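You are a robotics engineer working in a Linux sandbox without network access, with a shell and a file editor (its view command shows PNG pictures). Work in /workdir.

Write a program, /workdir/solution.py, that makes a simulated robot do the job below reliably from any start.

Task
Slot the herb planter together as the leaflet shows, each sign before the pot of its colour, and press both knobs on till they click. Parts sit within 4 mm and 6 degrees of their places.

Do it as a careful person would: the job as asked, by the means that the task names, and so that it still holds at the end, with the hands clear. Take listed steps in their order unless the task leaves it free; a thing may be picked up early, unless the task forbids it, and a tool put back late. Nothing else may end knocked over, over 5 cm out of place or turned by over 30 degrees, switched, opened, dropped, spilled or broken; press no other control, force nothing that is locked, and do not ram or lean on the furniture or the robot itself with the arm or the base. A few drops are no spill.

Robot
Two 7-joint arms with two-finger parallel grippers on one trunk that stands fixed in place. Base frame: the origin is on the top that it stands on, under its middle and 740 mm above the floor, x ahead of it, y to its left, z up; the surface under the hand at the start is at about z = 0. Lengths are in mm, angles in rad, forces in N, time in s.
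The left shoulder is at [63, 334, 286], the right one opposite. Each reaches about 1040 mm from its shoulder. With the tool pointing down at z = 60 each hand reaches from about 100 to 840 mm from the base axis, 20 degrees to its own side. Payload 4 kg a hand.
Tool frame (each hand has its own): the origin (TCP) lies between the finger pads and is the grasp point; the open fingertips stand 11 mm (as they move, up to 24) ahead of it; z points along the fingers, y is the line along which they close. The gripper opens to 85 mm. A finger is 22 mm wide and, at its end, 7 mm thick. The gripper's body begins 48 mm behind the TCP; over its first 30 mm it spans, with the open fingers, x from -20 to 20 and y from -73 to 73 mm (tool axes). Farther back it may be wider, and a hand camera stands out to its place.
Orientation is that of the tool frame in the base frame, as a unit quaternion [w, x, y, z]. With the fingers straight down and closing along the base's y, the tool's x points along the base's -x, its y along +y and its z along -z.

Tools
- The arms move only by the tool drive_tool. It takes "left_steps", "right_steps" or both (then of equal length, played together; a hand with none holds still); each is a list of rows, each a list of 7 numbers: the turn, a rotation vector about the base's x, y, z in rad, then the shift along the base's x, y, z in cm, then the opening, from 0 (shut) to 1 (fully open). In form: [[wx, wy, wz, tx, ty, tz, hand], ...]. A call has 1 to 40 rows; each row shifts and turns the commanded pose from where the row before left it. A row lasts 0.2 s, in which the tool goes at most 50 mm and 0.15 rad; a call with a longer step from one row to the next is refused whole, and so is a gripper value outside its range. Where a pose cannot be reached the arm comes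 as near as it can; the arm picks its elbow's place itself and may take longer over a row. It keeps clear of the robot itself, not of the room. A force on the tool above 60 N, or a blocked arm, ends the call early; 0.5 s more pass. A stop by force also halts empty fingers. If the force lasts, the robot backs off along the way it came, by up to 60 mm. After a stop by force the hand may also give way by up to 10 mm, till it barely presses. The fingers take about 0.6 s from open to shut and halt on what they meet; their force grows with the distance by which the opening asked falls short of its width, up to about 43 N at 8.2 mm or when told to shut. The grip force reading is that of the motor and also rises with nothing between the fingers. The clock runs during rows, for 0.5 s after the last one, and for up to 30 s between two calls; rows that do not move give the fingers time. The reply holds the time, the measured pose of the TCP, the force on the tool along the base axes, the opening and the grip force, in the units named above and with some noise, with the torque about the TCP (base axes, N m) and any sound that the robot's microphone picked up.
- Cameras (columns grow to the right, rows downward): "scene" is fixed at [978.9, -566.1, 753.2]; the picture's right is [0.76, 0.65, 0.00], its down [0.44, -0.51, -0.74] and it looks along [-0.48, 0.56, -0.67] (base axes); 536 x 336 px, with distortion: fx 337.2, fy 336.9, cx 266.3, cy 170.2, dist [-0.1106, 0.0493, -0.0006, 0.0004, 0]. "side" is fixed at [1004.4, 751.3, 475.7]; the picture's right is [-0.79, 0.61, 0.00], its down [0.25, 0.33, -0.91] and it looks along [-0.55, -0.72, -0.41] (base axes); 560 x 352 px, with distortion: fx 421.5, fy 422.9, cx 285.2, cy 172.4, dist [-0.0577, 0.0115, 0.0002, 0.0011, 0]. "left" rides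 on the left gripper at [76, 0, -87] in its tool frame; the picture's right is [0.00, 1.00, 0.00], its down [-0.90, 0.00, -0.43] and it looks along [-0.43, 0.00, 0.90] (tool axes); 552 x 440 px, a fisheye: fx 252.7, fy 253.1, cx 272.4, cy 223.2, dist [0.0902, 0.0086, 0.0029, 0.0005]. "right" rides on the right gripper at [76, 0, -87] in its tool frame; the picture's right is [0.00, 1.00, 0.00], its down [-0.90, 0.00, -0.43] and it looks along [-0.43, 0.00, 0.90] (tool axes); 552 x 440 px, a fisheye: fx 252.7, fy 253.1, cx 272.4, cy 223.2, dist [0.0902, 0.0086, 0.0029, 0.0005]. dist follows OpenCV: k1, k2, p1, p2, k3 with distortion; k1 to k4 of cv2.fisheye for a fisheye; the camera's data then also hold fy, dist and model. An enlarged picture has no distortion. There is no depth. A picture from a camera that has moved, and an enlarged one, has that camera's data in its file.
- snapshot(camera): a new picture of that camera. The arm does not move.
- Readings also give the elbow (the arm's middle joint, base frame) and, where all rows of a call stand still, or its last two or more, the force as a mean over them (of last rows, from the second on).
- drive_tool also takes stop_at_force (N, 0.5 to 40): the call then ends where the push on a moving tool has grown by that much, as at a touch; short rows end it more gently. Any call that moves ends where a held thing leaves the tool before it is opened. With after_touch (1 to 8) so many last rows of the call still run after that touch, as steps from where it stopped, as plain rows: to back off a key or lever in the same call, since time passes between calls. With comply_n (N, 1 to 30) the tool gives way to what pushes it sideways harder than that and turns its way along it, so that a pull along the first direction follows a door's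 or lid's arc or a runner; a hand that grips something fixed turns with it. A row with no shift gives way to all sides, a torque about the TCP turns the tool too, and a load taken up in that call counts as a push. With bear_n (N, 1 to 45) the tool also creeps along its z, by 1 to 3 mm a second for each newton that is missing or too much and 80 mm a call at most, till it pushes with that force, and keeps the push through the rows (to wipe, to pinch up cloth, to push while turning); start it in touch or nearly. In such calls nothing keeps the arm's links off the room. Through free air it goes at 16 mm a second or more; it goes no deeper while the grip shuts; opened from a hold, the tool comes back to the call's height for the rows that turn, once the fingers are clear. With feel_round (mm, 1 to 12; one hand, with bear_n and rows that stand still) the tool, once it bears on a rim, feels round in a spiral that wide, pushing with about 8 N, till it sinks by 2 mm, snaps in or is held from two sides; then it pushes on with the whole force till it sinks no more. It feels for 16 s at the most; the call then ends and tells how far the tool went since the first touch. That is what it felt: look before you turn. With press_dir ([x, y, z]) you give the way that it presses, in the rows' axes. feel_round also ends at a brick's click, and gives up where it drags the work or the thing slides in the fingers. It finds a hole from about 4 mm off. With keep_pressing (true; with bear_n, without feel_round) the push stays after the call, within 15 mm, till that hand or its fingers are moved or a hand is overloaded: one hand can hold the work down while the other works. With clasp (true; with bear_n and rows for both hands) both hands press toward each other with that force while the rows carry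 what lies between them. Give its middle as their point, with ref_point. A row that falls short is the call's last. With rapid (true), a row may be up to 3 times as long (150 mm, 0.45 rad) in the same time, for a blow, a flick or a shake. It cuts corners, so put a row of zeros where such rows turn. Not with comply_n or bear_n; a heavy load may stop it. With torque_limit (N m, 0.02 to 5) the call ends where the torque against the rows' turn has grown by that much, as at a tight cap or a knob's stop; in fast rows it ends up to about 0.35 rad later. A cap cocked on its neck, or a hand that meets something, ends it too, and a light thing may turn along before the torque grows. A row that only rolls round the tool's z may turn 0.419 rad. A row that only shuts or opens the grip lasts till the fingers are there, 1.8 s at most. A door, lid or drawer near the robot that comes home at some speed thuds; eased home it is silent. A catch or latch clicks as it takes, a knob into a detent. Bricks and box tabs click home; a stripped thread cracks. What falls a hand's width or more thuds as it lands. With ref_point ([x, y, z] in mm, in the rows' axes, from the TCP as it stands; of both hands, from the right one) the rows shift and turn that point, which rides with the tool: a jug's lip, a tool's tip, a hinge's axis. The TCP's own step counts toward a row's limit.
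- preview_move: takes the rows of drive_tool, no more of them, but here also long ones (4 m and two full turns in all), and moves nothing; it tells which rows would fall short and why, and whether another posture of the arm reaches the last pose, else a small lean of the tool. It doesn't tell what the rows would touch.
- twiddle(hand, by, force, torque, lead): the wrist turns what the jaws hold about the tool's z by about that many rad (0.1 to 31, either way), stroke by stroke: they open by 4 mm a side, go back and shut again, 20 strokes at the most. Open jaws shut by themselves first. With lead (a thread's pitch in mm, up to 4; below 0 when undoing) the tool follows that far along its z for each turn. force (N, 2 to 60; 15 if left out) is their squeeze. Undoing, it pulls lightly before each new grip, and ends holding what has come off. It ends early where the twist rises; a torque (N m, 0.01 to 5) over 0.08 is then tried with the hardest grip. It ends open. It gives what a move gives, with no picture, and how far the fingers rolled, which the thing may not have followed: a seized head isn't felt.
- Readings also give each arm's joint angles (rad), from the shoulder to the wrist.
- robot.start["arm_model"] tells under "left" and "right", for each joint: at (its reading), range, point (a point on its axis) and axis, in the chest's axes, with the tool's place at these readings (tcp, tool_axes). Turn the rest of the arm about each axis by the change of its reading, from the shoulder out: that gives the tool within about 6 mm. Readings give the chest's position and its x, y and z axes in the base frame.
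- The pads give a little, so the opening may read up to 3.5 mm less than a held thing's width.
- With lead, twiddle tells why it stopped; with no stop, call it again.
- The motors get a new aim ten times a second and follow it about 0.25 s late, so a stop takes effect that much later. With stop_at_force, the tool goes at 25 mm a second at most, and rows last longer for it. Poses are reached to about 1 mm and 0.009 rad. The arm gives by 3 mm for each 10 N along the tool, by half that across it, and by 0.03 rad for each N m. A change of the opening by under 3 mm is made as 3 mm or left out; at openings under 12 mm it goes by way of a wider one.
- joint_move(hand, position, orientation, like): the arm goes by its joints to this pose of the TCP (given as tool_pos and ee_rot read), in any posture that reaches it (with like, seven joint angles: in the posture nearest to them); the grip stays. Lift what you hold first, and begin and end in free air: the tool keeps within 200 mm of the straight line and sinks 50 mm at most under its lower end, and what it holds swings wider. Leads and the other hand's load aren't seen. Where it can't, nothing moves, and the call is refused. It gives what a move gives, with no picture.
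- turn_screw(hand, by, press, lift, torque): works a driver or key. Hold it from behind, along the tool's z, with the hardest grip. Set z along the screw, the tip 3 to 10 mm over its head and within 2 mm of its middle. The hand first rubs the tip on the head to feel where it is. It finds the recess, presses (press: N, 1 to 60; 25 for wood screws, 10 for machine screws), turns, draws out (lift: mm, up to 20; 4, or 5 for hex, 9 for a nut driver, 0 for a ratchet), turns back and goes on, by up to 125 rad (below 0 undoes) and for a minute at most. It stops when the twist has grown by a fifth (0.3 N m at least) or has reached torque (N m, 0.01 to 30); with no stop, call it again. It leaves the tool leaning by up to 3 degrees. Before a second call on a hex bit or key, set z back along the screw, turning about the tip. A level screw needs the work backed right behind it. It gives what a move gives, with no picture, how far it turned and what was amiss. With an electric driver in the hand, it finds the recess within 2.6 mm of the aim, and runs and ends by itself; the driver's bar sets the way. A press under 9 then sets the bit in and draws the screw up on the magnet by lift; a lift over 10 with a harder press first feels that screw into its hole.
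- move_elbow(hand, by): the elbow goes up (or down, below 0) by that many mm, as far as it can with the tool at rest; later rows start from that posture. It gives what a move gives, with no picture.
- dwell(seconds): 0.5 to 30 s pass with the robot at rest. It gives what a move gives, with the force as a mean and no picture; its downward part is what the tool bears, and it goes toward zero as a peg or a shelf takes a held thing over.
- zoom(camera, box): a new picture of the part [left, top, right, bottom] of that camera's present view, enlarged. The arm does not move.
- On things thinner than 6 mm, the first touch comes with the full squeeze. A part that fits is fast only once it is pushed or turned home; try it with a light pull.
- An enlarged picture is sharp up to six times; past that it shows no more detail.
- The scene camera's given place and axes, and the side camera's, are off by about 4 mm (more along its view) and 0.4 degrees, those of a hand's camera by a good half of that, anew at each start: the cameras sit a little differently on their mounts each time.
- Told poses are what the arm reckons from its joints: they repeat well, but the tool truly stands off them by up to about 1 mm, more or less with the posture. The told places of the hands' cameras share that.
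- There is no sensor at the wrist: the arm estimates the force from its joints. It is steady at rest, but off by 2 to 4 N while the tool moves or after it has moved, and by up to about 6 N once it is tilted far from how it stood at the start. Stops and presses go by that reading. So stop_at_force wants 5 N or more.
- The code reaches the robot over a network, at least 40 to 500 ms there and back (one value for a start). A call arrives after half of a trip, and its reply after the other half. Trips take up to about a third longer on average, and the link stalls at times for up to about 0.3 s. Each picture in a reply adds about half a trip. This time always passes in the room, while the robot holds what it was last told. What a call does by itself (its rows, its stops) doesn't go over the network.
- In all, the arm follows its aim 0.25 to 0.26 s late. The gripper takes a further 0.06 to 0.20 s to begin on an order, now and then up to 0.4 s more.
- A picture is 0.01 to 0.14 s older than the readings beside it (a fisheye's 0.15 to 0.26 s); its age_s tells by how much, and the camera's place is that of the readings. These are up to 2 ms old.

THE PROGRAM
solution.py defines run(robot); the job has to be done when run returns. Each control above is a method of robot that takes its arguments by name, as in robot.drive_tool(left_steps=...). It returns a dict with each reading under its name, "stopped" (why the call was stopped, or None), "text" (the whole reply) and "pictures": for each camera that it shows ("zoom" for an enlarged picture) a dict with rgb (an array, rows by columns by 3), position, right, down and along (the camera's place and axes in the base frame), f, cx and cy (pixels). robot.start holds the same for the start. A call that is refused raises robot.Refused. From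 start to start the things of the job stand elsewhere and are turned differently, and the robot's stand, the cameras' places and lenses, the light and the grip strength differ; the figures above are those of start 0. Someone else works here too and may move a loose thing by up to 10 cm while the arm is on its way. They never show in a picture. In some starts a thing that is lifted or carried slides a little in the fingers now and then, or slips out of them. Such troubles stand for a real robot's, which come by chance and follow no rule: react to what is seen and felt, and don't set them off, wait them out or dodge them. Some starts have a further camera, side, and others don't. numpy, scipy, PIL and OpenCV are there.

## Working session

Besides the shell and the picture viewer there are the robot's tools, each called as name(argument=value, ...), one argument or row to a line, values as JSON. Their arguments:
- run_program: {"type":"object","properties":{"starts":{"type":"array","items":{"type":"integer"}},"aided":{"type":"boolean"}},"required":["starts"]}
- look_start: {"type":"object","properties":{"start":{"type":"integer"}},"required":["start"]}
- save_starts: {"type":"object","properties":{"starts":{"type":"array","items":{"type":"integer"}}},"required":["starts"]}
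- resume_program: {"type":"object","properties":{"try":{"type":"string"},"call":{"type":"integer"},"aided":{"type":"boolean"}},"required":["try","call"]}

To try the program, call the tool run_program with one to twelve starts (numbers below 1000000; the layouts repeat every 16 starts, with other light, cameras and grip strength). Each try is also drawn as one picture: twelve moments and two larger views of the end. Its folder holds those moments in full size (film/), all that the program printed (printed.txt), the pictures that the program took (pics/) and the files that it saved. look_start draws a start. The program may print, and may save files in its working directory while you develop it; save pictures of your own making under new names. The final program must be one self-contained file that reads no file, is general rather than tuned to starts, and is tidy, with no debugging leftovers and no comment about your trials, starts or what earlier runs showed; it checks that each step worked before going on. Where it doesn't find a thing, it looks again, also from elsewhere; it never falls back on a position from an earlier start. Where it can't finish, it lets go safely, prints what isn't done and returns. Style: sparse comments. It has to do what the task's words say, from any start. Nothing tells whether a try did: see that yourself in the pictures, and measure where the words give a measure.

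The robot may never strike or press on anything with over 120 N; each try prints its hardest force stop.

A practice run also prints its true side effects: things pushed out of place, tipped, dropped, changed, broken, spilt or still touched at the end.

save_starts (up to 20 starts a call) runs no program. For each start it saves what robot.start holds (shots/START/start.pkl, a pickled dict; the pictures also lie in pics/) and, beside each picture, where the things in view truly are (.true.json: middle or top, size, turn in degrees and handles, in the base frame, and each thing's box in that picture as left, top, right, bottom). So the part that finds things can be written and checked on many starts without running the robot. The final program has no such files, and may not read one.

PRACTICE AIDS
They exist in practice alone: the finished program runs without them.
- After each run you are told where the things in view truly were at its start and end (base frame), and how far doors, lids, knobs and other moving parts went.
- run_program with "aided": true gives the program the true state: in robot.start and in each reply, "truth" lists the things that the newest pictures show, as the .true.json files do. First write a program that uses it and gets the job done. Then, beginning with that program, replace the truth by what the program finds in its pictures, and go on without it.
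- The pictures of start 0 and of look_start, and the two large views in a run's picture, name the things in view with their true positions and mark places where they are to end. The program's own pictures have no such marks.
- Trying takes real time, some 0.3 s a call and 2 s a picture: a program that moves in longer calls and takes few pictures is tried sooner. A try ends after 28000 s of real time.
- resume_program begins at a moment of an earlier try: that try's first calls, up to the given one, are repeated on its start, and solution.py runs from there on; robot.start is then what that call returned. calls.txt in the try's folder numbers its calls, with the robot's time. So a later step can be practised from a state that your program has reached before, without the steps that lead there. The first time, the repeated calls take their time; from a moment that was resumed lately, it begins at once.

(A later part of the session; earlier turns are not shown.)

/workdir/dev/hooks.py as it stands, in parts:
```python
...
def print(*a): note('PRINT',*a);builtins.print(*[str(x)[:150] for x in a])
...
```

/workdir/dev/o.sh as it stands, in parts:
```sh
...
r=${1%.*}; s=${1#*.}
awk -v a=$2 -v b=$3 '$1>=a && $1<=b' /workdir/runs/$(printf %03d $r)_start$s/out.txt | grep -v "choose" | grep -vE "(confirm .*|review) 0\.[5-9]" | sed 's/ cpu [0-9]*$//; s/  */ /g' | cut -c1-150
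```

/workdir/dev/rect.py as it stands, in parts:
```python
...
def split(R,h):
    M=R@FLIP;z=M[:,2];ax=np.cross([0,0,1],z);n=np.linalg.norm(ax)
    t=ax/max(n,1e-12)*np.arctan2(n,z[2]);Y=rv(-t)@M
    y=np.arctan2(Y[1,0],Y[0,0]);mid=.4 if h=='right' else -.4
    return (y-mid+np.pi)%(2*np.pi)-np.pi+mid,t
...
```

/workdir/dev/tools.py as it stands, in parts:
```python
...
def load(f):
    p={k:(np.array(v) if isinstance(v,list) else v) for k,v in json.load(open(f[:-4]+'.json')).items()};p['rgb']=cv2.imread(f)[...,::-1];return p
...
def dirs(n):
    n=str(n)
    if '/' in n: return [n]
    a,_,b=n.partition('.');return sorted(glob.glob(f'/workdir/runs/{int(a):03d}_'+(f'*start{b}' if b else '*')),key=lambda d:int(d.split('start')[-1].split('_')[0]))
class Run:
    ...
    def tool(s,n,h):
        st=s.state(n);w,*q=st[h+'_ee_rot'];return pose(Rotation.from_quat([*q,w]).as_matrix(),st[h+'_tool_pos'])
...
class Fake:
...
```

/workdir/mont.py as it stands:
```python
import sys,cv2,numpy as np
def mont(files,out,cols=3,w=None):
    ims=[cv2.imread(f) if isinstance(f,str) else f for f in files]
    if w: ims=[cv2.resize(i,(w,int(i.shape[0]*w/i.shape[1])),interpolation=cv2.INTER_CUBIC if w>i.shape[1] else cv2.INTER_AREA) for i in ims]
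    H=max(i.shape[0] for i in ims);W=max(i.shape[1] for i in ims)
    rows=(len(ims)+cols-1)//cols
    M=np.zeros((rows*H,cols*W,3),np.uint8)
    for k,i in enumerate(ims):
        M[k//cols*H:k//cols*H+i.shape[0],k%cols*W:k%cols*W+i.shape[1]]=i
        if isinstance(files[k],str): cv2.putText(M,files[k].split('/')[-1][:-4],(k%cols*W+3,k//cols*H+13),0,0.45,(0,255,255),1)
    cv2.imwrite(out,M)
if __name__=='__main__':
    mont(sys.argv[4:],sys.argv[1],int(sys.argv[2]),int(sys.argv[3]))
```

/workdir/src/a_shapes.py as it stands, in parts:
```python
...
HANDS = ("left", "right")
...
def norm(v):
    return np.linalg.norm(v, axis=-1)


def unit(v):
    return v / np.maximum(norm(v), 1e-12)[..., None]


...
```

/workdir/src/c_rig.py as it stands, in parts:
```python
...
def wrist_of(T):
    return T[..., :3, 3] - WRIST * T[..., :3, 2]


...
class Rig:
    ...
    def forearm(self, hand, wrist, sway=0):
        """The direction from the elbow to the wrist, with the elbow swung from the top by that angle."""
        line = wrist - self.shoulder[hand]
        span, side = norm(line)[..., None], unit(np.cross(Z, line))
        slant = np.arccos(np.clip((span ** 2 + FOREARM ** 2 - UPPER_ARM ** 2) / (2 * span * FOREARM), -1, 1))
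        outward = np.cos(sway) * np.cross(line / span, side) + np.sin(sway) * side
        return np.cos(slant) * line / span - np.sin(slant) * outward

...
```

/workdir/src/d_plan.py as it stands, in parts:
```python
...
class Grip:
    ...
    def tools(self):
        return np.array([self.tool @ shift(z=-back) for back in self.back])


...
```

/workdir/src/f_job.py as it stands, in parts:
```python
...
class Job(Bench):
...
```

run_program(
  starts=[1018,211,213,214,215,217,220,223],
  aided=true,
)

```text
start 1018: the program ran to its end; ended at 1416 s after 1205 calls; force stops 0; side effects: none; picture: runs/027_start1018/film.png
truly, at the start (base frame, mm): planter floor middle [513.0, 37.0, 9.0], turned 92.0 degrees; end panel middle [434.0, 377.0, 81.0], turned 90.0 degrees; side rail middle [449.0, -262.0, 24.0], turned 88.0 degrees; end panel middle [434.0, 425.0, 81.0], turned 90.0 degrees; side rail middle [411.0, -261.0, 24.0], turned 88.0 degrees; planter deck middle [584.0, -266.0, 23.0], turned 88.0 degrees; handle bar middle [492.0, -263.0, 25.0], turned 88.0 degrees; herb pot middle [410.0, 217.0, 37.0], turned 90.0 degrees; basil sign middle [576.0, 213.0, 33.0], turned 90.0 degrees; herb pot middle [410.0, 305.0, 37.0], turned 90.0 degrees; thyme sign middle [562.0, 285.0, 33.0], turned 90.0 degrees; herb pot middle [486.0, 261.0, 37.0], turned 90.0 degrees; sage sign middle [576.0, 357.0, 33.0], turned 90.0 degrees; locking knob middle [437.0, 461.0, 11.0], turned -8.0 degrees; locking knob middle [608.0, 433.0, 15.0], turned 31.0 degrees; pot board middle [500.0, 315.0, 14.0], turned 90.0 degrees
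truly, at the end (base frame, mm): planter floor middle [513.0, 37.0, 9.0], turned 92.0 degrees; end panel middle [516.0, -73.0, 82.0], turned 92.0 degrees; side rail middle [472.0, 36.0, 42.0], turned 92.0 degrees; end panel middle [509.0, 147.0, 82.0], turned 92.0 degrees; side rail middle [554.0, 39.0, 42.0], turned 92.0 degrees; planter deck middle [513.0, 37.0, 63.0], turned 92.0 degrees; handle bar middle [513.0, 37.0, 143.0], turned 92.0 degrees; herb pot middle [510.0, -32.0, 49.0], turned 47.0 degrees; basil sign middle [546.0, -31.0, 63.0], turned 92.0 degrees; herb pot middle [507.0, 36.0, 49.0], turned 46.0 degrees; thyme sign middle [544.0, 38.0, 63.0], turned 92.0 degrees; herb pot middle [505.0, 104.0, 49.0], turned 47.0 degrees; sage sign middle [542.0, 105.0, 63.0], turned 92.0 degrees; locking knob middle [509.0, 147.0, 156.0], turned -145.0 degrees; locking knob middle [516.0, -73.0, 156.0], turned -30.0 degrees; pot board middle [499.0, 314.0, 14.0], turned 90.0 degrees
TEST DROP knob 183 [588. 309. 139.] opening 0.0
knob: test drop
knob: the knob has moved
TEST DROP knob 312 [488. 240. 200.] opening 0.0
knob: test drop
knob: the knob has moved
The planter is assembled and both knobs have clicked.
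real 2234 s cpu 291 s

start 211: the program ran to its end; ended at 1025 s after 795 calls; force stops 0; side effects: none; picture: runs/027_start211/film.png
truly, at the start (base frame, mm): planter floor middle [525.0, 26.0, 9.0], turned 103.0 degrees; end panel middle [434.0, 377.0, 81.0], turned 90.0 degrees; side rail middle [423.0, -292.0, 24.0], turned 94.0 degrees; end panel middle [434.0, 425.0, 81.0], turned 90.0 degrees; side rail middle [385.0, -294.0, 24.0], turned 94.0 degrees; planter deck middle [558.0, -283.0, 23.0], turned 94.0 degrees; handle bar middle [466.0, -289.0, 25.0], turned 94.0 degrees; herb pot middle [410.0, 217.0, 37.0], turned 90.0 degrees; basil sign middle [576.0, 213.0, 33.0], turned 90.0 degrees; herb pot middle [410.0, 305.0, 37.0], turned 90.0 degrees; thyme sign middle [562.0, 285.0, 33.0], turned 90.0 degrees; herb pot middle [486.0, 261.0, 37.0], turned 90.0 degrees; sage sign middle [576.0, 357.0, 33.0], turned 90.0 degrees; locking knob middle [641.0, 450.0, 9.0], turned -6.0 degrees; locking knob middle [379.0, 460.0, 12.0], turned -90.0 degrees; planter leaflet middle [203.0, -13.0, 133.0], turned 94.0 degrees
truly, at the end (base frame, mm): planter floor middle [525.0, 26.0, 9.0], turned 103.0 degrees; end panel middle [550.0, -81.0, 82.0], turned 103.0 degrees; side rail middle [485.0, 17.0, 42.0], turned 103.0 degrees; end panel middle [500.0, 133.0, 82.0], turned 103.0 degrees; side rail middle [565.0, 35.0, 42.0], turned 103.0 degrees; planter deck middle [525.0, 26.0, 63.0], turned 103.0 degrees; handle bar middle [525.0, 26.0, 143.0], turned 103.0 degrees; herb pot middle [534.0, -42.0, 49.0], turned 58.0 degrees; basil sign middle [570.0, -34.0, 63.0], turned 103.0 degrees; herb pot middle [519.0, 24.0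, 49.0], turned 58.0 degrees; thyme sign middle [555.0, 33.0, 63.0], turned 103.0 degrees; herb pot middle [504.0, 91.0, 49.0], turned 58.0 degrees; sage sign middle [540.0, 99.0, 63.0], turned 103.0 degrees; locking knob middle [550.0, -81.0, 156.0], turned -54.0 degrees; locking knob middle [500.0, 133.0, 156.0], turned 91.0 degrees; pot board middle [500.0, 315.0, 14.0], turned 90.0 degrees
TEST DROP knob 229 [611. 279. 131.] opening 0.0
knob: test drop
TEST DROP knob 264 [443. 284. 171.] opening 0.0
knob: test drop
The planter is assembled and both knobs have clicked.
real 1602 s cpu 171 s

start 213: the program ran to its end; ended at 1630 s after 1232 calls; force stops 0; side effects: planter knob1 on the floor; picture: runs/027_start213/film.png
truly, at the start (base frame, mm): planter floor middle [484.0, 20.0, 9.0], turned 91.0 degrees; end panel middle [434.0, 377.0, 81.0], turned 90.0 degrees; side rail middle [439.0, -272.0, 24.0], turned 93.0 degrees; end panel middle [434.0, 425.0, 81.0], turned 90.0 degrees; side rail middle [401.0, -274.0, 24.0], turned 93.0 degrees; planter deck middle [574.0, -265.0, 23.0], turned 93.0 degrees; handle bar middle [482.0, -270.0, 25.0], turned 93.0 degrees; herb pot middle [410.0, 217.0, 37.0], turned 90.0 degrees; basil sign middle [576.0, 213.0, 33.0], turned 90.0 degrees; herb pot middle [410.0, 305.0, 37.0], turned 90.0 degrees; thyme sign middle [562.0, 285.0, 33.0], turned 90.0 degrees; herb pot middle [486.0, 261.0, 37.0], turned 90.0 degrees; sage sign middle [576.0, 357.0, 33.0], turned 90.0 degrees; locking knob middle [425.0, 460.0, 12.0], turned 39.0 degrees; locking knob middle [641.0, 344.0, 11.0], turned -19.0 degrees; pot board middle [500.0, 315.0, 14.0], turned 90.0 degrees
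truly, at the end (base frame, mm): planter floor middle [484.0, 20.0, 9.0], turned 91.0 degrees; end panel middle [486.0, -90.0, 82.0], turned 91.0 degrees; side rail middle [443.0, 20.0, 42.0], turned 91.0 degrees; end panel middle [482.0, 130.0, 82.0], turned 91.0 degrees; side rail middle [525.0, 21.0, 42.0], turned 91.0 degrees; planter deck middle [484.0, 21.0, 63.0], turned 91.0 degrees; handle bar middle [484.0, 20.0, 143.0], turned 91.0 degrees; herb pot middle [478.0, -47.0, 49.0], turned 46.0 degrees; basil sign middle [516.0, -47.0, 63.0], turned -89.0 degrees; herb pot middle [478.0, 21.0, 49.0], turned 61.0 degrees; thyme sign middle [515.0, 21.0, 63.0], turned 91.0 degrees; herb pot middle [477.0, 89.0, 49.0], turned 46.0 degrees; sage sign middle [514.0, 89.0, 63.0], turned 91.0 degrees; locking knob middle [486.0, -90.0, 156.0], turned -62.0 degrees; locking knob middle [799.0, 329.0, -731.0], turned -122.0 degrees; pot board middle [500.0, 315.0, 14.0], turned 90.0 degrees
TEST DROP green sign 251 [538.  37. 175.] opening 0.0
green sign: test drop
TEST DROP knob 201 [593. 208. 138.] opening 0.0
knob: test drop
Stopping: the knob was not found
Not done: knob
real 2559 s cpu 436 s

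start 214: the program ran to its end; ended at 1084 s after 1046 calls; force stops 0; side effects: none; picture: runs/027_start214/film.png
truly, at the start (base frame, mm): planter floor middle [593.0, 12.0, 9.0], turned 93.0 degrees; end panel middle [489.0, 389.0, 81.0], turned 82.0 degrees; side rail middle [488.0, -285.0, 24.0], turned 91.0 degrees; end panel middle [496.0, 437.0, 81.0], turned 82.0 degrees; side rail middle [450.0, -285.0, 24.0], turned 91.0 degrees; planter deck middle [623.0, -282.0, 23.0], turned 91.0 degrees; handle bar middle [531.0, -284.0, 25.0], turned 91.0 degrees; herb pot middle [442.0, 235.0, 37.0], turned 82.0 degrees; basil sign middle [606.0, 206.0, 33.0], turned 82.0 degrees; herb pot middle [455.0, 322.0, 37.0], turned 82.0 degrees; thyme sign middle [603.0, 280.0, 33.0], turned 82.0 degrees; herb pot middle [524.0, 267.0, 37.0], turned 82.0 degrees; sage sign middle [627.0, 349.0, 33.0], turned 82.0 degrees; locking knob middle [683.0, 299.0, 12.0], turned 126.0 degrees; locking knob middle [572.0, 430.0, 15.0], turned 178.0 degrees; planter leaflet middle [228.0, -3.0, 133.0], turned 96.0 degrees
truly, at the end (base frame, mm): planter floor middle [593.0, 12.0, 9.0], turned 93.0 degrees; end panel middle [599.0, -98.0, 82.0], turned 93.0 degrees; side rail middle [553.0, 10.0, 42.0], turned 93.0 degrees; end panel middle [588.0, 122.0, 82.0], turned 93.0 degrees; side rail middle [635.0, 14.0, 42.0], turned 93.0 degrees; planter deck middle [593.0, 11.0, 63.0], turned 93.0 degrees; handle bar middle [594.0, 12.0, 143.0], turned 93.0 degrees; herb pot middle [591.0, -57.0, 49.0], turned 15.0 degrees; basil sign middle [627.0, -55.0, 63.0], turned 93.0 degrees; herb pot middle [587.0, 11.0, 49.0], turned 57.0 degrees;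 thyme sign middle [624.0, 12.0, 63.0], turned 93.0 degrees; herb pot middle [584.0, 79.0, 49.0], turned 32.0 degrees; sage sign middle [621.0, 81.0, 63.0], turned 92.0 degrees; locking knob middle [599.0, -98.0, 156.0], turned 92.0 degrees; locking knob middle [588.0, 122.0, 156.0], turned -101.0 degrees; pot board middle [545.0, 317.0, 14.0], turned 81.0 degrees
deck: stopped in row 9 (right hand): the held thing left the tool; the commanded pose is now the measured one
TEST DROP green pot 328 [559.   6. 194.] opening 0.0
green pot: test drop
TEST DROP orange sign 270 [616. 112. 228.] opening 0.0
orange sign: test drop
TEST DROP knob 295 [581. 210. 200.] opening 0.0
knob: test drop
TEST DROP knob 189 [510. 163. 123.] opening 0.0
knob: test drop
The planter is assembled and both knobs have clicked.
real 1861 s cpu 224 s

start 215: the program ran to its end; ended at 1926 s after 1743 calls; force stops 0; side effects: none; picture: runs/027_start215/film.png
truly, at the start (base frame, mm): planter floor middle [567.0, 10.0, 9.0], turned 103.0 degrees; end panel middle [487.0, 370.0, 81.0], turned 91.0 degrees; side rail middle [475.0, -303.0, 24.0], turned 98.0 degrees; end panel middle [486.0, 418.0, 81.0], turned 91.0 degrees; side rail middle [438.0, -308.0, 24.0], turned 98.0 degrees; planter deck middle [609.0, -285.0, 23.0], turned 98.0 degrees; handle bar middle [518.0, -297.0, 25.0], turned 98.0 degrees; herb pot middle [466.0, 209.0, 37.0], turned 91.0 degrees; basil sign middle [632.0, 209.0, 33.0], turned 91.0 degrees; herb pot middle [465.0, 297.0, 37.0], turned 91.0 degrees; thyme sign middle [617.0, 280.0, 33.0], turned 91.0 degrees; herb pot middle [541.0, 255.0, 37.0], turned 91.0 degrees; sage sign middle [629.0, 352.0, 33.0], turned 91.0 degrees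; locking knob middle [657.0, 437.0, 15.0], turned 12.0 degrees; locking knob middle [510.0, 461.0, 9.0], turned 176.0 degrees; pot board middle [554.0, 309.0, 14.0], turned 91.0 degrees
truly, at the end (base frame, mm): planter floor middle [567.0, 9.0, 9.0], turned 103.0 degrees; end panel middle [593.0, -98.0, 82.0], turned 103.0 degrees; side rail middle [528.0, 0.0, 42.0], turned -77.0 degrees; end panel middle [542.0, 116.0, 82.0], turned 103.0 degrees; side rail middle [607.0, 19.0, 42.0], turned -77.0 degrees; planter deck middle [567.0, 9.0, 63.0], turned 103.0 degrees; handle bar middle [567.0, 9.0, 143.0], turned -77.0 degrees; herb pot middle [578.0, -59.0, 49.0], turned 58.0 degrees; basil sign middle [613.0, -50.0, 63.0], turned 103.0 degrees; herb pot middle [561.0, 7.0, 49.0], turned 58.0 degrees; thyme sign middle [597.0, 16.0, 63.0], turned -77.0 degrees; herb pot middle [546.0, 73.0, 49.0], turned 58.0 degrees; sage sign middle [581.0, 82.0, 63.0], turned 104.0 degrees; locking knob middle [593.0, -98.0, 156.0], turned -119.0 degrees; locking knob middle [542.0, 116.0, 156.0], turned 100.0 degrees; pot board middle [554.0, 309.0, 14.0], turned 91.0 degrees
TEST DROP orange sign 247 [603. 100. 173.] opening 0.0
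orange sign: test drop
orange sign: the orange sign lay where the fingers could not take it
orange sign: the orange sign lay where the fingers could not take it
TEST DROP knob 326 [622. 173. 173.] opening 0.0
knob: test drop
knob: the knob lay where the fingers could not take it
TEST DROP knob 240 [525. 294. 162.] opening 0.0
knob: test drop
knob: the knob lay where the fingers could not take it
knob: the knob does not go in
knob: the knob does not go in
knob: the knob does not go in
knob: the left hand did not get where it was sent
knob: the left hand did not get where it was sent
The planter is assembled and both knobs have clicked.
real 3370 s cpu 378 s

start 217: the program ran to its end; ended at 1106 s after 951 calls; force stops 0; side effects: none; picture: runs/027_start217/film.png
truly, at the start (base frame, mm): planter floor middle [574.0, -7.0, 9.0], turned 72.0 degrees; end panel middle [494.0, 365.0, 81.0], turned 90.0 degrees; side rail middle [481.0, -304.0, 24.0], turned 84.0 degrees; end panel middle [494.0, 413.0, 81.0], turned 90.0 degrees; side rail middle [443.0, -300.0, 24.0], turned 84.0 degrees; planter deck middle [616.0, -318.0, 23.0], turned 84.0 degrees; handle bar middle [524.0, -309.0, 25.0], turned 84.0 degrees; herb pot middle [472.0, 205.0, 37.0], turned 90.0 degrees; basil sign middle [638.0, 202.0, 33.0], turned 90.0 degrees; herb pot middle [471.0, 293.0, 37.0], turned 90.0 degrees; thyme sign middle [623.0, 274.0, 33.0], turned 90.0 degrees; herb pot middle [547.0, 249.0, 37.0], turned 90.0 degrees; sage sign middle [637.0, 346.0, 33.0], turned 90.0 degrees; locking knob middle [601.0, 399.0, 15.0], turned -9.0 degrees; locking knob middle [563.0, 459.0, 9.0], turned -99.0 degrees; planter leaflet middle [249.0, -50.0, 133.0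], turned 75.0 degrees
truly, at the end (base frame, mm): planter floor middle [574.0, -8.0, 9.0], turned 72.0 degrees; end panel middle [539.0, -112.0, 82.0], turned 72.0 degrees; side rail middle [535.0, 5.0, 42.0], turned 72.0 degrees; end panel middle [609.0, 97.0, 82.0], turned 72.0 degrees; side rail middle [613.0, -21.0, 42.0], turned 72.0 degrees; planter deck middle [574.0, -8.0, 63.0], turned 72.0 degrees; handle bar middle [575.0, -7.0, 143.0], turned 72.0 degrees; herb pot middle [547.0, -70.0, 49.0], turned 27.0 degrees; basil sign middle [582.0, -82.0, 63.0], turned 72.0 degrees; herb pot middle [569.0, -5.0, 49.0], turned 46.0 degrees; thyme sign middle [604.0, -18.0, 63.0], turned 73.0 degrees; herb pot middle [590.0, 59.0, 49.0], turned 26.0 degrees; sage sign middle [625.0, 47.0, 63.0], turned 72.0 degrees; locking knob middle [609.0, 97.0, 156.0], turned -37.0 degrees; locking knob middle [540.0, -112.0, 156.0], turned 94.0 degrees; rail board middle [557.0, -312.0, 10.0], turned 84.0 degrees
TEST DROP knob 334 [551. 188. 168.] opening 0.0
knob: test drop
knob: the knob lay where the fingers could not take it
TEST DROP knob 245 [605. 227. 178.] opening 0.0
knob: test drop
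knob: the knob lay where the fingers could not take it
knob: the knob lay where the fingers could not take it
The planter is assembled and both knobs have clicked.
real 1789 s cpu 196 s

start 220: the program ran to its end; ended at 922 s after 895 calls; force stops 0; side effects: none; picture: runs/027_start220/film.png
truly, at the start (base frame, mm): planter floor middle [413.0, 30.0, 9.0], turned 93.0 degrees; end panel middle [384.0, 383.0, 81.0], turned 86.0 degrees; side rail middle [381.0, -257.0, 24.0], turned 89.0 degrees; end panel middle [387.0, 431.0, 81.0], turned 86.0 degrees; side rail middle [343.0, -256.0, 24.0], turned 89.0 degrees; planter deck middle [516.0, -259.0, 23.0], turned 89.0 degrees; handle bar middle [424.0, -258.0, 25.0], turned 89.0 degrees; herb pot middle [350.0, 225.0, 37.0], turned 86.0 degrees; basil sign middle [515.0, 210.0, 33.0], turned 86.0 degrees; herb pot middle [355.0, 312.0, 37.0], turned 86.0 degrees; thyme sign middle [506.0, 282.0, 33.0], turned 86.0 degrees; herb pot middle [428.0, 263.0, 37.0], turned 86.0 degrees; sage sign middle [525.0, 353.0, 33.0], turned 86.0 degrees; locking knob middle [550.0, 430.0, 15.0], turned 14.0 degrees; locking knob middle [466.0, 376.0, 15.0], turned 162.0 degrees; pot board middle [446.0, 316.0, 14.0], turned 86.0 degrees
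truly, at the end (base frame, mm): planter floor middle [412.0, 30.0, 9.0], turned 93.0 degrees; end panel middle [419.0, -80.0, 82.0], turned 93.0 degrees; side rail middle [372.0, 28.0, 42.0], turned 93.0 degrees; end panel middle [407.0, 140.0, 82.0], turned 93.0 degrees; side rail middle [454.0, 32.0, 42.0], turned 93.0 degrees; planter deck middle [413.0, 30.0, 63.0], turned 93.0 degrees; handle bar middle [413.0, 30.0, 143.0], turned 93.0 degrees; herb pot middle [411.0, -38.0, 49.0], turned 63.0 degrees; basil sign middle [447.0, -36.0, 63.0], turned 93.0 degrees; herb pot middle [407.0, 30.0, 49.0], turned 48.0 degrees; thyme sign middle [444.0, 32.0, 63.0], turned 94.0 degrees; herb pot middle [404.0, 98.0, 49.0], turned 33.0 degrees; sage sign middle [440.0, 99.0, 63.0], turned 93.0 degrees; locking knob middle [407.0, 140.0, 156.0], turned -70.0 degrees; locking knob middle [419.0, -80.0, 156.0], turned -14.0 degrees; pot board middle [445.0, 316.0, 14.0], turned 86.0 degrees
TEST DROP knob 242 [448. 214. 193.] opening 0.0
knob: test drop
TEST DROP knob 275 [460. 247. 187.] opening 0.0
knob: test drop
The planter is assembled and both knobs have clicked.
real 1580 s cpu 190 s

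start 223: the program ran to its end; ended at 1028 s after 939 calls; force stops 0; side effects: none; picture: runs/027_start223/film.png
truly, at the start (base frame, mm): planter floor middle [492.0, 5.0, 9.0], turned 96.0 degrees; end panel middle [484.0, 377.0, 81.0], turned 92.0 degrees; side rail middle [503.0, -292.0, 24.0], turned 93.0 degrees; end panel middle [482.0, 425.0, 81.0], turned 92.0 degrees; side rail middle [465.0, -294.0, 24.0], turned 93.0 degrees; planter deck middle [638.0, -284.0, 23.0], turned 93.0 degrees; handle bar middle [546.0, -289.0, 25.0], turned 93.0 degrees; herb pot middle [467.0, 216.0, 37.0], turned 92.0 degrees; basil sign middle [633.0, 219.0, 33.0], turned 92.0 degrees; herb pot middle [463.0, 304.0, 37.0], turned 92.0 degrees; thyme sign middle [616.0, 291.0, 33.0], turned 92.0 degrees; herb pot middle [541.0, 263.0, 37.0], turned 92.0 degrees; sage sign middle [627.0, 363.0, 33.0], turned 92.0 degrees; locking knob middle [652.0, 391.0, 15.0], turned -173.0 degrees; locking knob middle [652.0, 452.0, 15.0], turned -129.0 degrees; pot board middle [552.0, 318.0, 14.0], turned 92.0 degrees
truly, at the end (base frame, mm): planter floor middle [492.0, 5.0, 9.0], turned 96.0 degrees; end panel middle [504.0, -105.0, 82.0], turned 96.0 degrees; side rail middle [452.0, 1.0, 42.0], turned 96.0 degrees; end panel middle [481.0, 114.0, 82.0], turned 96.0 degrees; side rail middle [533.0, 9.0, 42.0], turned 96.0 degrees; planter deck middle [493.0, 5.0, 63.0], turned 96.0 degrees; handle bar middle [493.0, 5.0, 143.0], turned 96.0 degrees; herb pot middle [494.0, -64.0, 49.0], turned 51.0 degrees; basil sign middle [531.0, -60.0, 63.0], turned 96.0 degrees; herb pot middle [487.0, 4.0, 49.0], turned 51.0 degrees; thyme sign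 middle [524.0, 8.0, 63.0], turned 96.0 degrees; herb pot middle [480.0, 71.0, 49.0], turned 50.0 degrees; sage sign middle [517.0, 75.0, 63.0], turned 96.0 degrees; locking knob middle [481.0, 114.0, 156.0], turned 150.0 degrees; locking knob middle [504.0, -105.0, 156.0], turned 167.0 degrees; pot board middle [552.0, 318.0, 14.0], turned 92.0 degrees
TEST DROP knob 276 [595. 239. 148.] opening 0.0
knob: test drop
TEST DROP knob 191 [588. 287. 147.] opening 0.0
knob: test drop
knob: the fingers did not get the knob
The planter is assembled and both knobs have clicked.
real 1699 s cpu 191 s
```

```bash
cd /workdir; n=$(grep -n "does not go in" runs/027_start215/out.txt | head -1 | cut -d: -f1); tail -n +$((n-75)) runs/027_start215/out.txt | grep -vE "choose|review|seated (pot|green|orange|purple|deck|bar)|planter|lined|gauge" | sed 's/ cpu [0-9]*$//; s/  */ /g' | cut -c1-135 | head -85; python3 - <<'E'
exec(open('dev/tools.py').read())
for d in dirs(27):
    r=Run(d);T=[str(l[3].get('text','')) for l in r.log]
    print(d[-9:],'other arm',sum('other arm' in t for t in T),'leant',sum('leant' in t for t in T),{x for t in T for x in t.split('\n') if 'hardest' in x})
E
```

```text
1107 [199] confirm knob 0.58 err [ 0.15 -2.83 -0.02] yaw 0.0 tilt 90.6/90
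1110 [200] seated knob [ 0.83 -0.43 0.45 0.37 0.08 0.35 0. ] err [-0.67 -0.26 -0.23] yaw 0.0 tilt 0.4/0
1110 == knob 1156.2 False
1111 grasp left 0.97 22 38 tip [-0. -2.58 8.69] z [-0. -0.97 0.26] yaw -86.0
1118 [201] confirm knob 0.69 err [-0.81 0.17 0.14] yaw 0.0 tilt 92.9/90
1119 grasp left 1.07 22 38 tip [-0. -2.9 8.78] z [-0. -0.97 0.26] yaw -87.0
1124 [202] confirm knob 0.68 err [-0.79 -0.04 -0.06] yaw 0.0 tilt 93.8/90
1127 grip 22.0 [-0.5 -1. -1. ]
1132 [203] held knob 0.62 err [-0.88 -1.56 -0.92] yaw 0.0 tilt 92.3/90
1137 == knob 1231.5 False
1138 grasp left 3.44 22 38 tip [-0. -1.89 6.11] z [-0. -0.71 -0.71] yaw -90.0
1144 [204] confirm knob 0.72 err [-0.35 -1.45 0.14] yaw 0.0 tilt 91.6/90
1147 grip 22.0 [-0.9 -1.4 -1.1]
1152 [205] held knob 0.69 err [-0.11 -1.25 -0.09] yaw 0.0 tilt 87.4/90
1161 [206] held knob 0.68 err [-0.71 -0.54 2.46] yaw 0.0 tilt 2.0/177
1167 [208] held knob 0.7 err [-0. 0.25 2.41] yaw 0.0 tilt 3.2/180
1170 in False early 3.1 short 10.5 tilt 0.4 [ 0.2 -2.2 -2.3]
1177 [210] held knob 0.66 err [-0.54 0.19 1.57] yaw 0.0 tilt 0.7/180
1184 in True early 2.6 short 10.5 tilt 0.9 [-1.9 -2.6 7.4]
1191 [212] held knob 0.69 err [-0.82 -0.38 1.47] yaw 0.0 tilt 0.8/180
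1193 in True early 2.3 short 10.5 tilt 1.0 [-2.4 -0.9 8.6]
1200 [214] held knob 0.68 err [-0.55 -0.42 1.78] yaw 0.0 tilt 0.8/180
1202 in True early 2.3 short 10.6 tilt 1.1 [-1.3 -1.9 9.3]
1209 [216] held knob 0.68 err [-1.05 -0.63 1.41] yaw 0.0 tilt 3.3/180
1211 in True early 2.5 short 10.3 tilt 0.9 [-2.3 -0.9 9.5]
1218 [218] held knob 0.67 err [-0.14 -0.45 2.51] yaw 0.0 tilt 2.5/179
1223 in True early 2.5 short 10.6 tilt 0.7 [-0.6 -0.6 9.6]
1224 PRINT knob: the knob does not go in
1224 == knob 1336.3 True
1230 [220] held knob 0.58 err [0.1 0.37 1.26] yaw 0.0 tilt 1.3/179
1279 [232] seated knob [ 0.84 -0.29 0.32 0.92 0.24 0.51 0. ] err [-0.64 -0.37 -0.34] yaw 0.0 tilt 0.6/0
1279 == knob 1349.0 False
1287 [233] held knob 0.66 err [-0.34 0.08 2.58] yaw 0.0 tilt 0.2/178
1293 [235] held knob 0.69 err [-1.09 -0.23 1.9 ] yaw 0.0 tilt 2.1/179
1294 in False early 2.6 short 10.4 tilt 0.6 [ 1.4 -4. -1.2]
1301 [237] held knob 0.66 err [-0.7 -0.48 2.37] yaw 0.0 tilt 2.6/179
1308 in True early 2.2 short 11.0 tilt 1.0 [-1.7 -4.7 10.6]
1315 [239] held knob 0.68 err [-0.86 -0.44 2.47] yaw 0.0 tilt 3.3/180
1317 in True early 2.6 short 10.9 tilt 0.9 [-2.5 -4.1 11.3]
1324 [241] held knob 0.66 err [-0.3 -0.12 1.5 ] yaw 0.0 tilt 3.1/180
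1326 in True early 2.7 short 10.2 tilt 0.8 [-1.4 -2.9 9.2]
1333 [243] held knob 0.65 err [-0.37 0.04 1.96] yaw 0.0 tilt 0.5/179
1335 in True early 2.1 short 10.8 tilt 0.8 [ 0.2 -2.3 10. ]
1342 [245] held knob 0.71 err [-0.47 -0.25 1.57] yaw 0.0 tilt 2.8/179
1344 in True early 2.3 short 10.7 tilt 1.2 [-1.2 -2.8 10.6]
1345 PRINT knob: the knob does not go in
1345 == knob 1460.1 True
1351 [247] held knob 0.62 err [-0.36 -0.04 2.03] yaw 0.0 tilt 3.0/180
1400 [259] seated knob [ 0.84 -0.44 0.36 0.99 0.08 0.54 -0. ] err [-0.61 0.48 -0.3 ] yaw 0.0 tilt 0.6/0
1400 == knob 1472.8 False
1408 [260] held knob 0.67 err [-0.87 -0.93 2.5 ] yaw 0.0 tilt 3.0/177
1414 [262] held knob 0.68 err [-0.8 -0.13 1.47] yaw 0.0 tilt 2.8/179
1421 in False early 2.2 short 10.9 tilt 0.6 [ 1.2 -2.5 -1.5]
1428 [264] held knob 0.67 err [-0.05 0.21 2.49] yaw 0.0 tilt 3.3/180
1429 in True early 2.5 short 10.7 tilt 5.1 [-0.3 -2.9 10.7]
1436 [266] held knob 0.69 err [-0.32 -0.32 2.33] yaw 0.0 tilt 0.5/176
1438 in True early 2.5 short 10.8 tilt 0.9 [-1. -2.7 10.2]
1445 [268] held knob 0.67 err [-1.08 -0.51 2.47] yaw 0.0 tilt 2.7/179
1447 in True early 2.7 short 10.4 tilt 1.1 [-2.7 -2.4 10.2]
1454 [270] held knob 0.67 err [-0.3 -0.76 2. ] yaw 0.0 tilt 0.2/176
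1455 in True early 2.8 short 10.4 tilt 2.7 [-1.1 -3.2 9.6]
1462 [272] held knob 0.65 err [-0.34 0.38 2.18] yaw 0.0 tilt 2.8/180
1468 in True early 2.3 short 10.6 tilt 0.9 [ 0.3 -2.7 9.4]
1469 PRINT knob: the knob does not go in
1469 == knob 1589.7 True
1475 [274] held knob 0.58 err [0.04 0.24 1.9 ] yaw 0.0 tilt 2.6/180
1524 [286] seated knob [ 0.77 -0.73 0.14 1.02 -1.23 2.44 -0. ] err [-0.71 0.39 -0.28] yaw 0.0 tilt 2.7/0
1524 == knob 1602.6 False
1531 == knob 1645.1 False
1539 grasp right 0.07 22 38 tip [0. 0. 2.] z [ 0. 0. -1.] yaw -0.0
1544 [287] confirm knob 0.58 err [ 0.59 0.92 -0.46] yaw 0.0 tilt 179.6/180
1547 missed [ 7.9 -1.5 19. ] [-0.28 -0.26 0.3 ] [ 0.3 -3.5 -1.1]
1547 PRINT knob: the left hand did not get where it was sent
1547 == knob 1683.0 True
1552 missed [ 6.3 -0.5 17.9] [-0.27 -0.24 0.28] [-0.1 -3.9 -0.9]
1553 missed [ 4.8 0.1 15.9] [-0.25 -0.23 0.25] [ 0. -3.2 -1.9]
1553 PRINT knob: the left hand did not get where it was sent
1553 == knob 1695.2 True
1555 missed [-1.2 2.8 8.7] [-0.16 -0.14 0.14] [-0.5 -3.2 -0.1]
1556 missed [-1.9 3.8 4.2] [-0.1 -0.08 0.06] [-0.4 -2.3 -0.4]
1606 [299] confirm knob 0.42 err [ 0.83 -0.17 -0.72] yaw 0.0 tilt 171.6/180
1609 [300] seated knob [ 0.85 -0.84 0.33 0.98 0.06 0.4 0. ] err [-0.78 0.53 -0.31] yaw 0.0 tilt 0.4/0
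1609 == knob 1715.4 False
1612 grasp right 1.26 22 38 tip [-0.67 1.15 10.31] z [-0.25 0.43 0.87] yaw 90.0
1619 [301] confirm knob 0.57 err [ 0.83 0.27 -0.5 ] yaw 0.0 tilt 179.9/180
_start211 other arm 0 leant 0 set()
_start213 other arm 0 leant 0 set()
_start214 other arm 0 leant 0 set()
_start215 other arm 0 leant 1 {'hardest press of base, trunk or arm so far: 43 N'}
_start217 other arm 0 leant 0 set()
_start220 other arm 0 leant 0 set()
_start223 other arm 0 leant 0 set()
start1018 other arm 1 leant 0 set()
```

```bash
cd /workdir && python3 - <<'E'
exec(open('dev/tools.py').read())
r=Run('27.215')
k=[l[0] for l in r.log if 'leant' in str(l[3].get('text',''))][0]
def show(a,b):
    for l in r.log[a:b]:
        s=l[3]
        if l[1] in('zoom',):continue
        if 'left_tool_pos' not in s: print(l[0],l[1],str(s.get('text'))[:100]);continue
        h='right' if 'right_steps' in l[2] or l[2].get('hand')=='right' else 'left';T=r.tool(l[0],h)
        print(l[0],l[1][:5],h[0],T[:3,3].round(),'z',T[:3,2].round(2),'w',wrist_of(T).round(),'el',np.round(s[h+'_elbow']),np.round(s[h+'_joint angles'],1),[x[:130] for x in s['text'].split('\n') if 'leant' in x or 'reach' in x or 'stopped' in x])
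show(k-5,k+5);print();show(1525,1558)
E
```

```text
1532 move_ l [383. 148.  78.] z [ 0.16 -0.64 -0.75] w [332. 346. 311.] el [307. 415. 616.] [-0.3  0.7 -0.3  2.4  1.4 -0.5 -0.1] ['left hand out of reach, approached as far as the arm can: row 1']
1533 drive l [418. 208. 159.] z [ 0.11 -0.45 -0.89] w [383. 348. 434.] el [195. 319. 684.] [ 0.1  0.3  0.2  2.2  2.3 -0.8 -1.5] []
1534 drive l [453. 270. 240.] z [ 0.06 -0.23 -0.97] w [436. 342. 542.] el [165. 289. 691.] [ 0.4  0.3  0.6  1.9  2.7 -1.1 -2.4] []
1535 drive l [489. 330. 320.] z [ 0. -0. -1.] w [488. 331. 630.] el [190. 244. 677.] [ 0.6  0.4  0.9  1.5  2.8 -1.4 -2.8] []
1536 drive l [490. 331. 320.] z [ 0. -0. -1.] w [489. 331. 630.] el [191. 244. 677.] [ 0.6  0.4  0.9  1.5  2.8 -1.4 -2.8] []
1537 joint l [520. 325. 386.] z [ 0.74 -0.6  -0.29] w [291. 513. 476.] el [ 26. 555. 640.] [ 1.4 -0.6  1.6  2.2  1.9 -0.6 -2.7] ['the left upper arm leant on something, up to 50 N', 'stopped (left hand): the arm was blocked (upper arm on something outside); the commanded pose is now the measured one']
1538 move_ l [521. 325. 386.] z [ 0.74 -0.6  -0.29] w [291. 513. 477.] el [ 84. 424. 696.] [ 1.7 -0.2  2.3  2.2  1.7 -1.  -2.5] ['left hand out of reach, approached as far as the arm can: row 1']
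1539 preview_move every row is in reach
1540 drive r [398.  89.  72.] z [ 0.01 -0.01 -1.  ] w [396.  91. 381.] el [ 319. -152.  566.] [ 0.6  0.8 -0.5  1.5  0.5  0.9 -1.3] []

1525 preview_move every row is in reach
1526 drive l [460. 257. 237.] z [ 0.06 -0.22 -0.97] w [443. 326. 538.] el [170. 359. 691.] [-0.2  0.3 -0.3  1.8 -0.2  1.   0.5] []
1527 drive l [428. 183. 155.] z [ 0.11 -0.44 -0.89] w [393. 318. 431.] el [209. 398. 673.] [-0.4  0.4 -0.5  2.1 -0.5  0.5  1.1] []
1528 drive l [395. 102.  39.] z [ 0.17 -0.64 -0.75] w [343. 301. 271.] el [373. 527. 487.] [-0.5  1.1 -0.9  2.4 -0.3 -0.3  1.7] []
1529 drive l [395. 102.  26.] z [ 0.17 -0.65 -0.74] w [343. 303. 257.] el [381. 532. 469.] [-0.5  1.1 -0.9  2.4 -0.3 -0.3  1.7] ["stopped in row 6 (left hand): the force on the tool changed by as much as was asked; the commanded pose now lies on the row's line"]
1530 drive l [395. 102.  26.] z [ 0.16 -0.64 -0.75] w [344. 301. 259.] el [381. 528. 473.] [-0.5  1.1 -0.9  2.4 -0.3 -0.3  1.7] []
1531 drive l [383. 148.  79.] z [ 0.16 -0.64 -0.75] w [332. 347. 311.] el [304. 560. 540.] [-0.7  0.9 -1.   2.4 -0.3 -0.1  1.7] []
1532 move_ l [383. 148.  78.] z [ 0.16 -0.64 -0.75] w [332. 346. 311.] el [307. 415. 616.] [-0.3  0.7 -0.3  2.4  1.4 -0.5 -0.1] ['left hand out of reach, approached as far as the arm can: row 1']
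1533 drive l [418. 208. 159.] z [ 0.11 -0.45 -0.89] w [383. 348. 434.] el [195. 319. 684.] [ 0.1  0.3  0.2  2.2  2.3 -0.8 -1.5] []
1534 drive l [453. 270. 240.] z [ 0.06 -0.23 -0.97] w [436. 342. 542.] el [165. 289. 691.] [ 0.4  0.3  0.6  1.9  2.7 -1.1 -2.4] []
1535 drive l [489. 330. 320.] z [ 0. -0. -1.] w [488. 331. 630.] el [190. 244. 677.] [ 0.6  0.4  0.9  1.5  2.8 -1.4 -2.8] []
1536 drive l [490. 331. 320.] z [ 0. -0. -1.] w [489. 331. 630.] el [191. 244. 677.] [ 0.6  0.4  0.9  1.5  2.8 -1.4 -2.8] []
1537 joint l [520. 325. 386.] z [ 0.74 -0.6  -0.29] w [291. 513. 476.] el [ 26. 555. 640.] [ 1.4 -0.6  1.6  2.2  1.9 -0.6 -2.7] ['the left upper arm leant on something, up to 50 N', 'stopped (left hand): the arm was blocked (upper arm on something outside); the commanded pose is now the measured one']
1538 move_ l [521. 325. 386.] z [ 0.74 -0.6  -0.29] w [291. 513. 477.] el [ 84. 424. 696.] [ 1.7 -0.2  2.3  2.2  1.7 -1.  -2.5] ['left hand out of reach, approached as far as the arm can: row 1']
1539 preview_move every row is in reach
1540 drive r [398.  89.  72.] z [ 0.01 -0.01 -1.  ] w [396.  91. 381.] el [ 319. -152.  566.] [ 0.6  0.8 -0.5  1.5  0.5  0.9 -1.3] []
1545 drive l [511. 327. 365.] z [ 0.59 -0.48 -0.64] w [328. 477. 565.] el [ 78. 349. 706.] [ 1.7 -0.1  2.2  2.   2.2 -1.  -2.8] []
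1546 drive l [501. 328. 345.] z [ 0.35 -0.29 -0.89] w [391. 418. 620.] el [ 99. 338. 705.] [ 2.5 -0.1  2.8  1.8  2.7 -1.1 -3.1] []
1547 drive l [498. 328. 339.] z [ 0.29 -0.24 -0.93] w [407. 401. 626.] el [111. 330. 704.] [ 2.8 -0.1  3.   1.7  2.8 -1.1 -3.1] ['left hand out of reach, approached as far as the arm can: row 2 (row 2: joint 3, 7 at its end (1 is at the shoulder); short by 3.0']
1548 dwell l [498. 329. 339.] z [ 0.29 -0.23 -0.93] w [407. 401. 626.] el [111. 330. 704.] [ 2.8 -0.1  3.   1.7  2.8 -1.1 -3.1] []
1549 drive r [398.  89. 122.] z [ 0.01 -0.01 -1.  ] w [395.  91. 432.] el [ 304. -167.  587.] [ 0.6  0.8 -0.5  1.4  0.4  1.  -1.2] []
1550 drive r [ 490. -330.  320.] z [ 0. -0. -1.] w [ 490. -329.  630.] el [ 187. -396.  681.] [-0.4  0.4 -0.6  1.5  0.2  1.4 -0.2] []
1551 drive r [ 490. -330.  320.] z [-0. -0. -1.] w [ 491. -329.  630.] el [ 188. -396.  681.] [-0.4  0.4 -0.6  1.4  0.2  1.4 -0.2] []
1552 drive l [496. 330. 338.] z [ 0.27 -0.23 -0.94] w [412. 400. 628.] el [115. 331. 703.] [ 2.8 -0.1  3.   1.7  2.8 -1.1 -3.1] ['left hand out of reach, approached as far as the arm can: row 2 (row 2: joint 3, 7 at its end (1 is at the shoulder); short by 3.0']
1553 drive l [495. 330. 336.] z [ 0.25 -0.22 -0.94] w [416. 397. 628.] el [118. 332. 703.] [ 2.8 -0.1  3.   1.7  2.9 -1.1 -3.1] ['left hand out of reach, approached as far as the arm can: row 2 (row 2: joint 3, 7 at its end (1 is at the shoulder); short by 2.0']
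1554 dwell l [495. 330. 336.] z [ 0.25 -0.22 -0.94] w [416. 397. 628.] el [118. 332. 703.] [ 2.8 -0.1  3.   1.7  2.9 -1.1 -3.1] []
1555 drive l [489. 333. 329.] z [ 0.15 -0.15 -0.98] w [441. 379. 631.] el [138. 332. 700.] [ 2.9 -0.2  3.1  1.6  3.  -1.2 -3.1] ['left hand out of reach, approached as far as the arm can: row 5 (row 5: joint 3, 7 at its end (1 is at the shoulder); short by 3.0']
1556 drive l [488. 334. 324.] z [ 0.08 -0.09 -0.99] w [463. 363. 632.] el [157. 334. 696.] [ 2.9 -0.2  3.   1.6  3.1 -1.3 -3.1] ['left hand out of reach, approached as far as the arm can: row 4 (row 4: joint 3, 5, 7 at its end (1 is at the shoulder); short by ']
1557 drive l [488. 334. 324.] z [ 0.08 -0.09 -0.99] w [463. 363. 632.] el [156. 334. 696.] [ 2.9 -0.2  3.   1.6  3.1 -1.3 -3.1] []
```

```bash
cd /workdir; python3 - <<'E'
exec(open('dev/tools.py').read())
rows=[];leant=0
for d in dirs(20)+dirs(21)+dirs(27):
    r=Run(d);rig=Job(Fake(int(d.split('start')[-1])%16)).rig
    leant+=sum('leant' in str(l[3].get('text','')) for l in r.log)
    for l in r.log:
        if l[1]!='drive_tool' or l[0]<6 or 'left_tool_pos' not in l[3]:continue
        h='right' if 'right_steps' in l[2] else 'left';T=r.tool(l[0],h);w=wrist_of(T);f=rig.forearm(h,w);line=w-rig.shoulder[h]
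        side=unit(np.cross(Z,line));e=np.array(l[3][h+'_elbow'])-rig.shoulder[h];q=l[3][h+'_joint angles']
        rows.append((T[:3,2]@np.cross(side,f),abs(T[:3,2]@side),abs(np.arctan2(e@side,e@np.cross(unit(line),side))),q[5],abs(q[4]),norm(line),np.arccos(T[:3,2]@f)))
R=np.array(rows);print('leant',leant,'poses',len(R))
for a,b in zip((-1,-.2,0,.1,.2,.3,.5),(-.2,0,.1,.2,.3,.5,1.1)):
    m=R[(R[:,0]>=a)&(R[:,0]<b)]
    if len(m):print(f'fold {a}..{b}: n {len(m)} sway max {m[:,2].max():.2f} j6 min {m[:,3].min():.2f} neg {(m[:,3]<0).sum()} j5 max {m[:,4].max():.1f} span {m[:,5].min():.0f}-{m[:,5].max():.0f}')
S=[pickle.load(open(f,'rb')) for f in glob.glob('shots/*/start.pkl')]
Q=np.array([s[h+'_joint angles'] for s in S for h in HANDS]);print('starts',len(S),'j6<0',(Q[:,5]<0).sum(),'j2<0',(Q[:,1]<0).sum())
E
```

```text
leant 1 poses 7152
fold -1..-0.2: n 15 sway max 1.24 j6 min -0.73 neg 14 j5 max 1.8 span 250-384
fold -0.2..0: n 45 sway max 1.23 j6 min -0.14 neg 21 j5 max 1.9 span 277-475
fold 0..0.1: n 105 sway max 0.74 j6 min 0.00 neg 0 j5 max 1.6 span 305-497
fold 0.1..0.2: n 48 sway max 0.63 j6 min 0.11 neg 0 j5 max 1.5 span 305-500
fold 0.2..0.3: n 21 sway max 0.53 j6 min -0.75 neg 1 j5 max 2.0 span 369-519
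fold 0.3..0.5: n 196 sway max 0.61 j6 min -0.99 neg 3 j5 max 2.3 span 310-538
fold 0.5..1.1: n 6722 sway max 1.06 j6 min -1.55 neg 18 j5 max 3.1 span 323-728
starts 56 j6<0 0 j2<0 6
```

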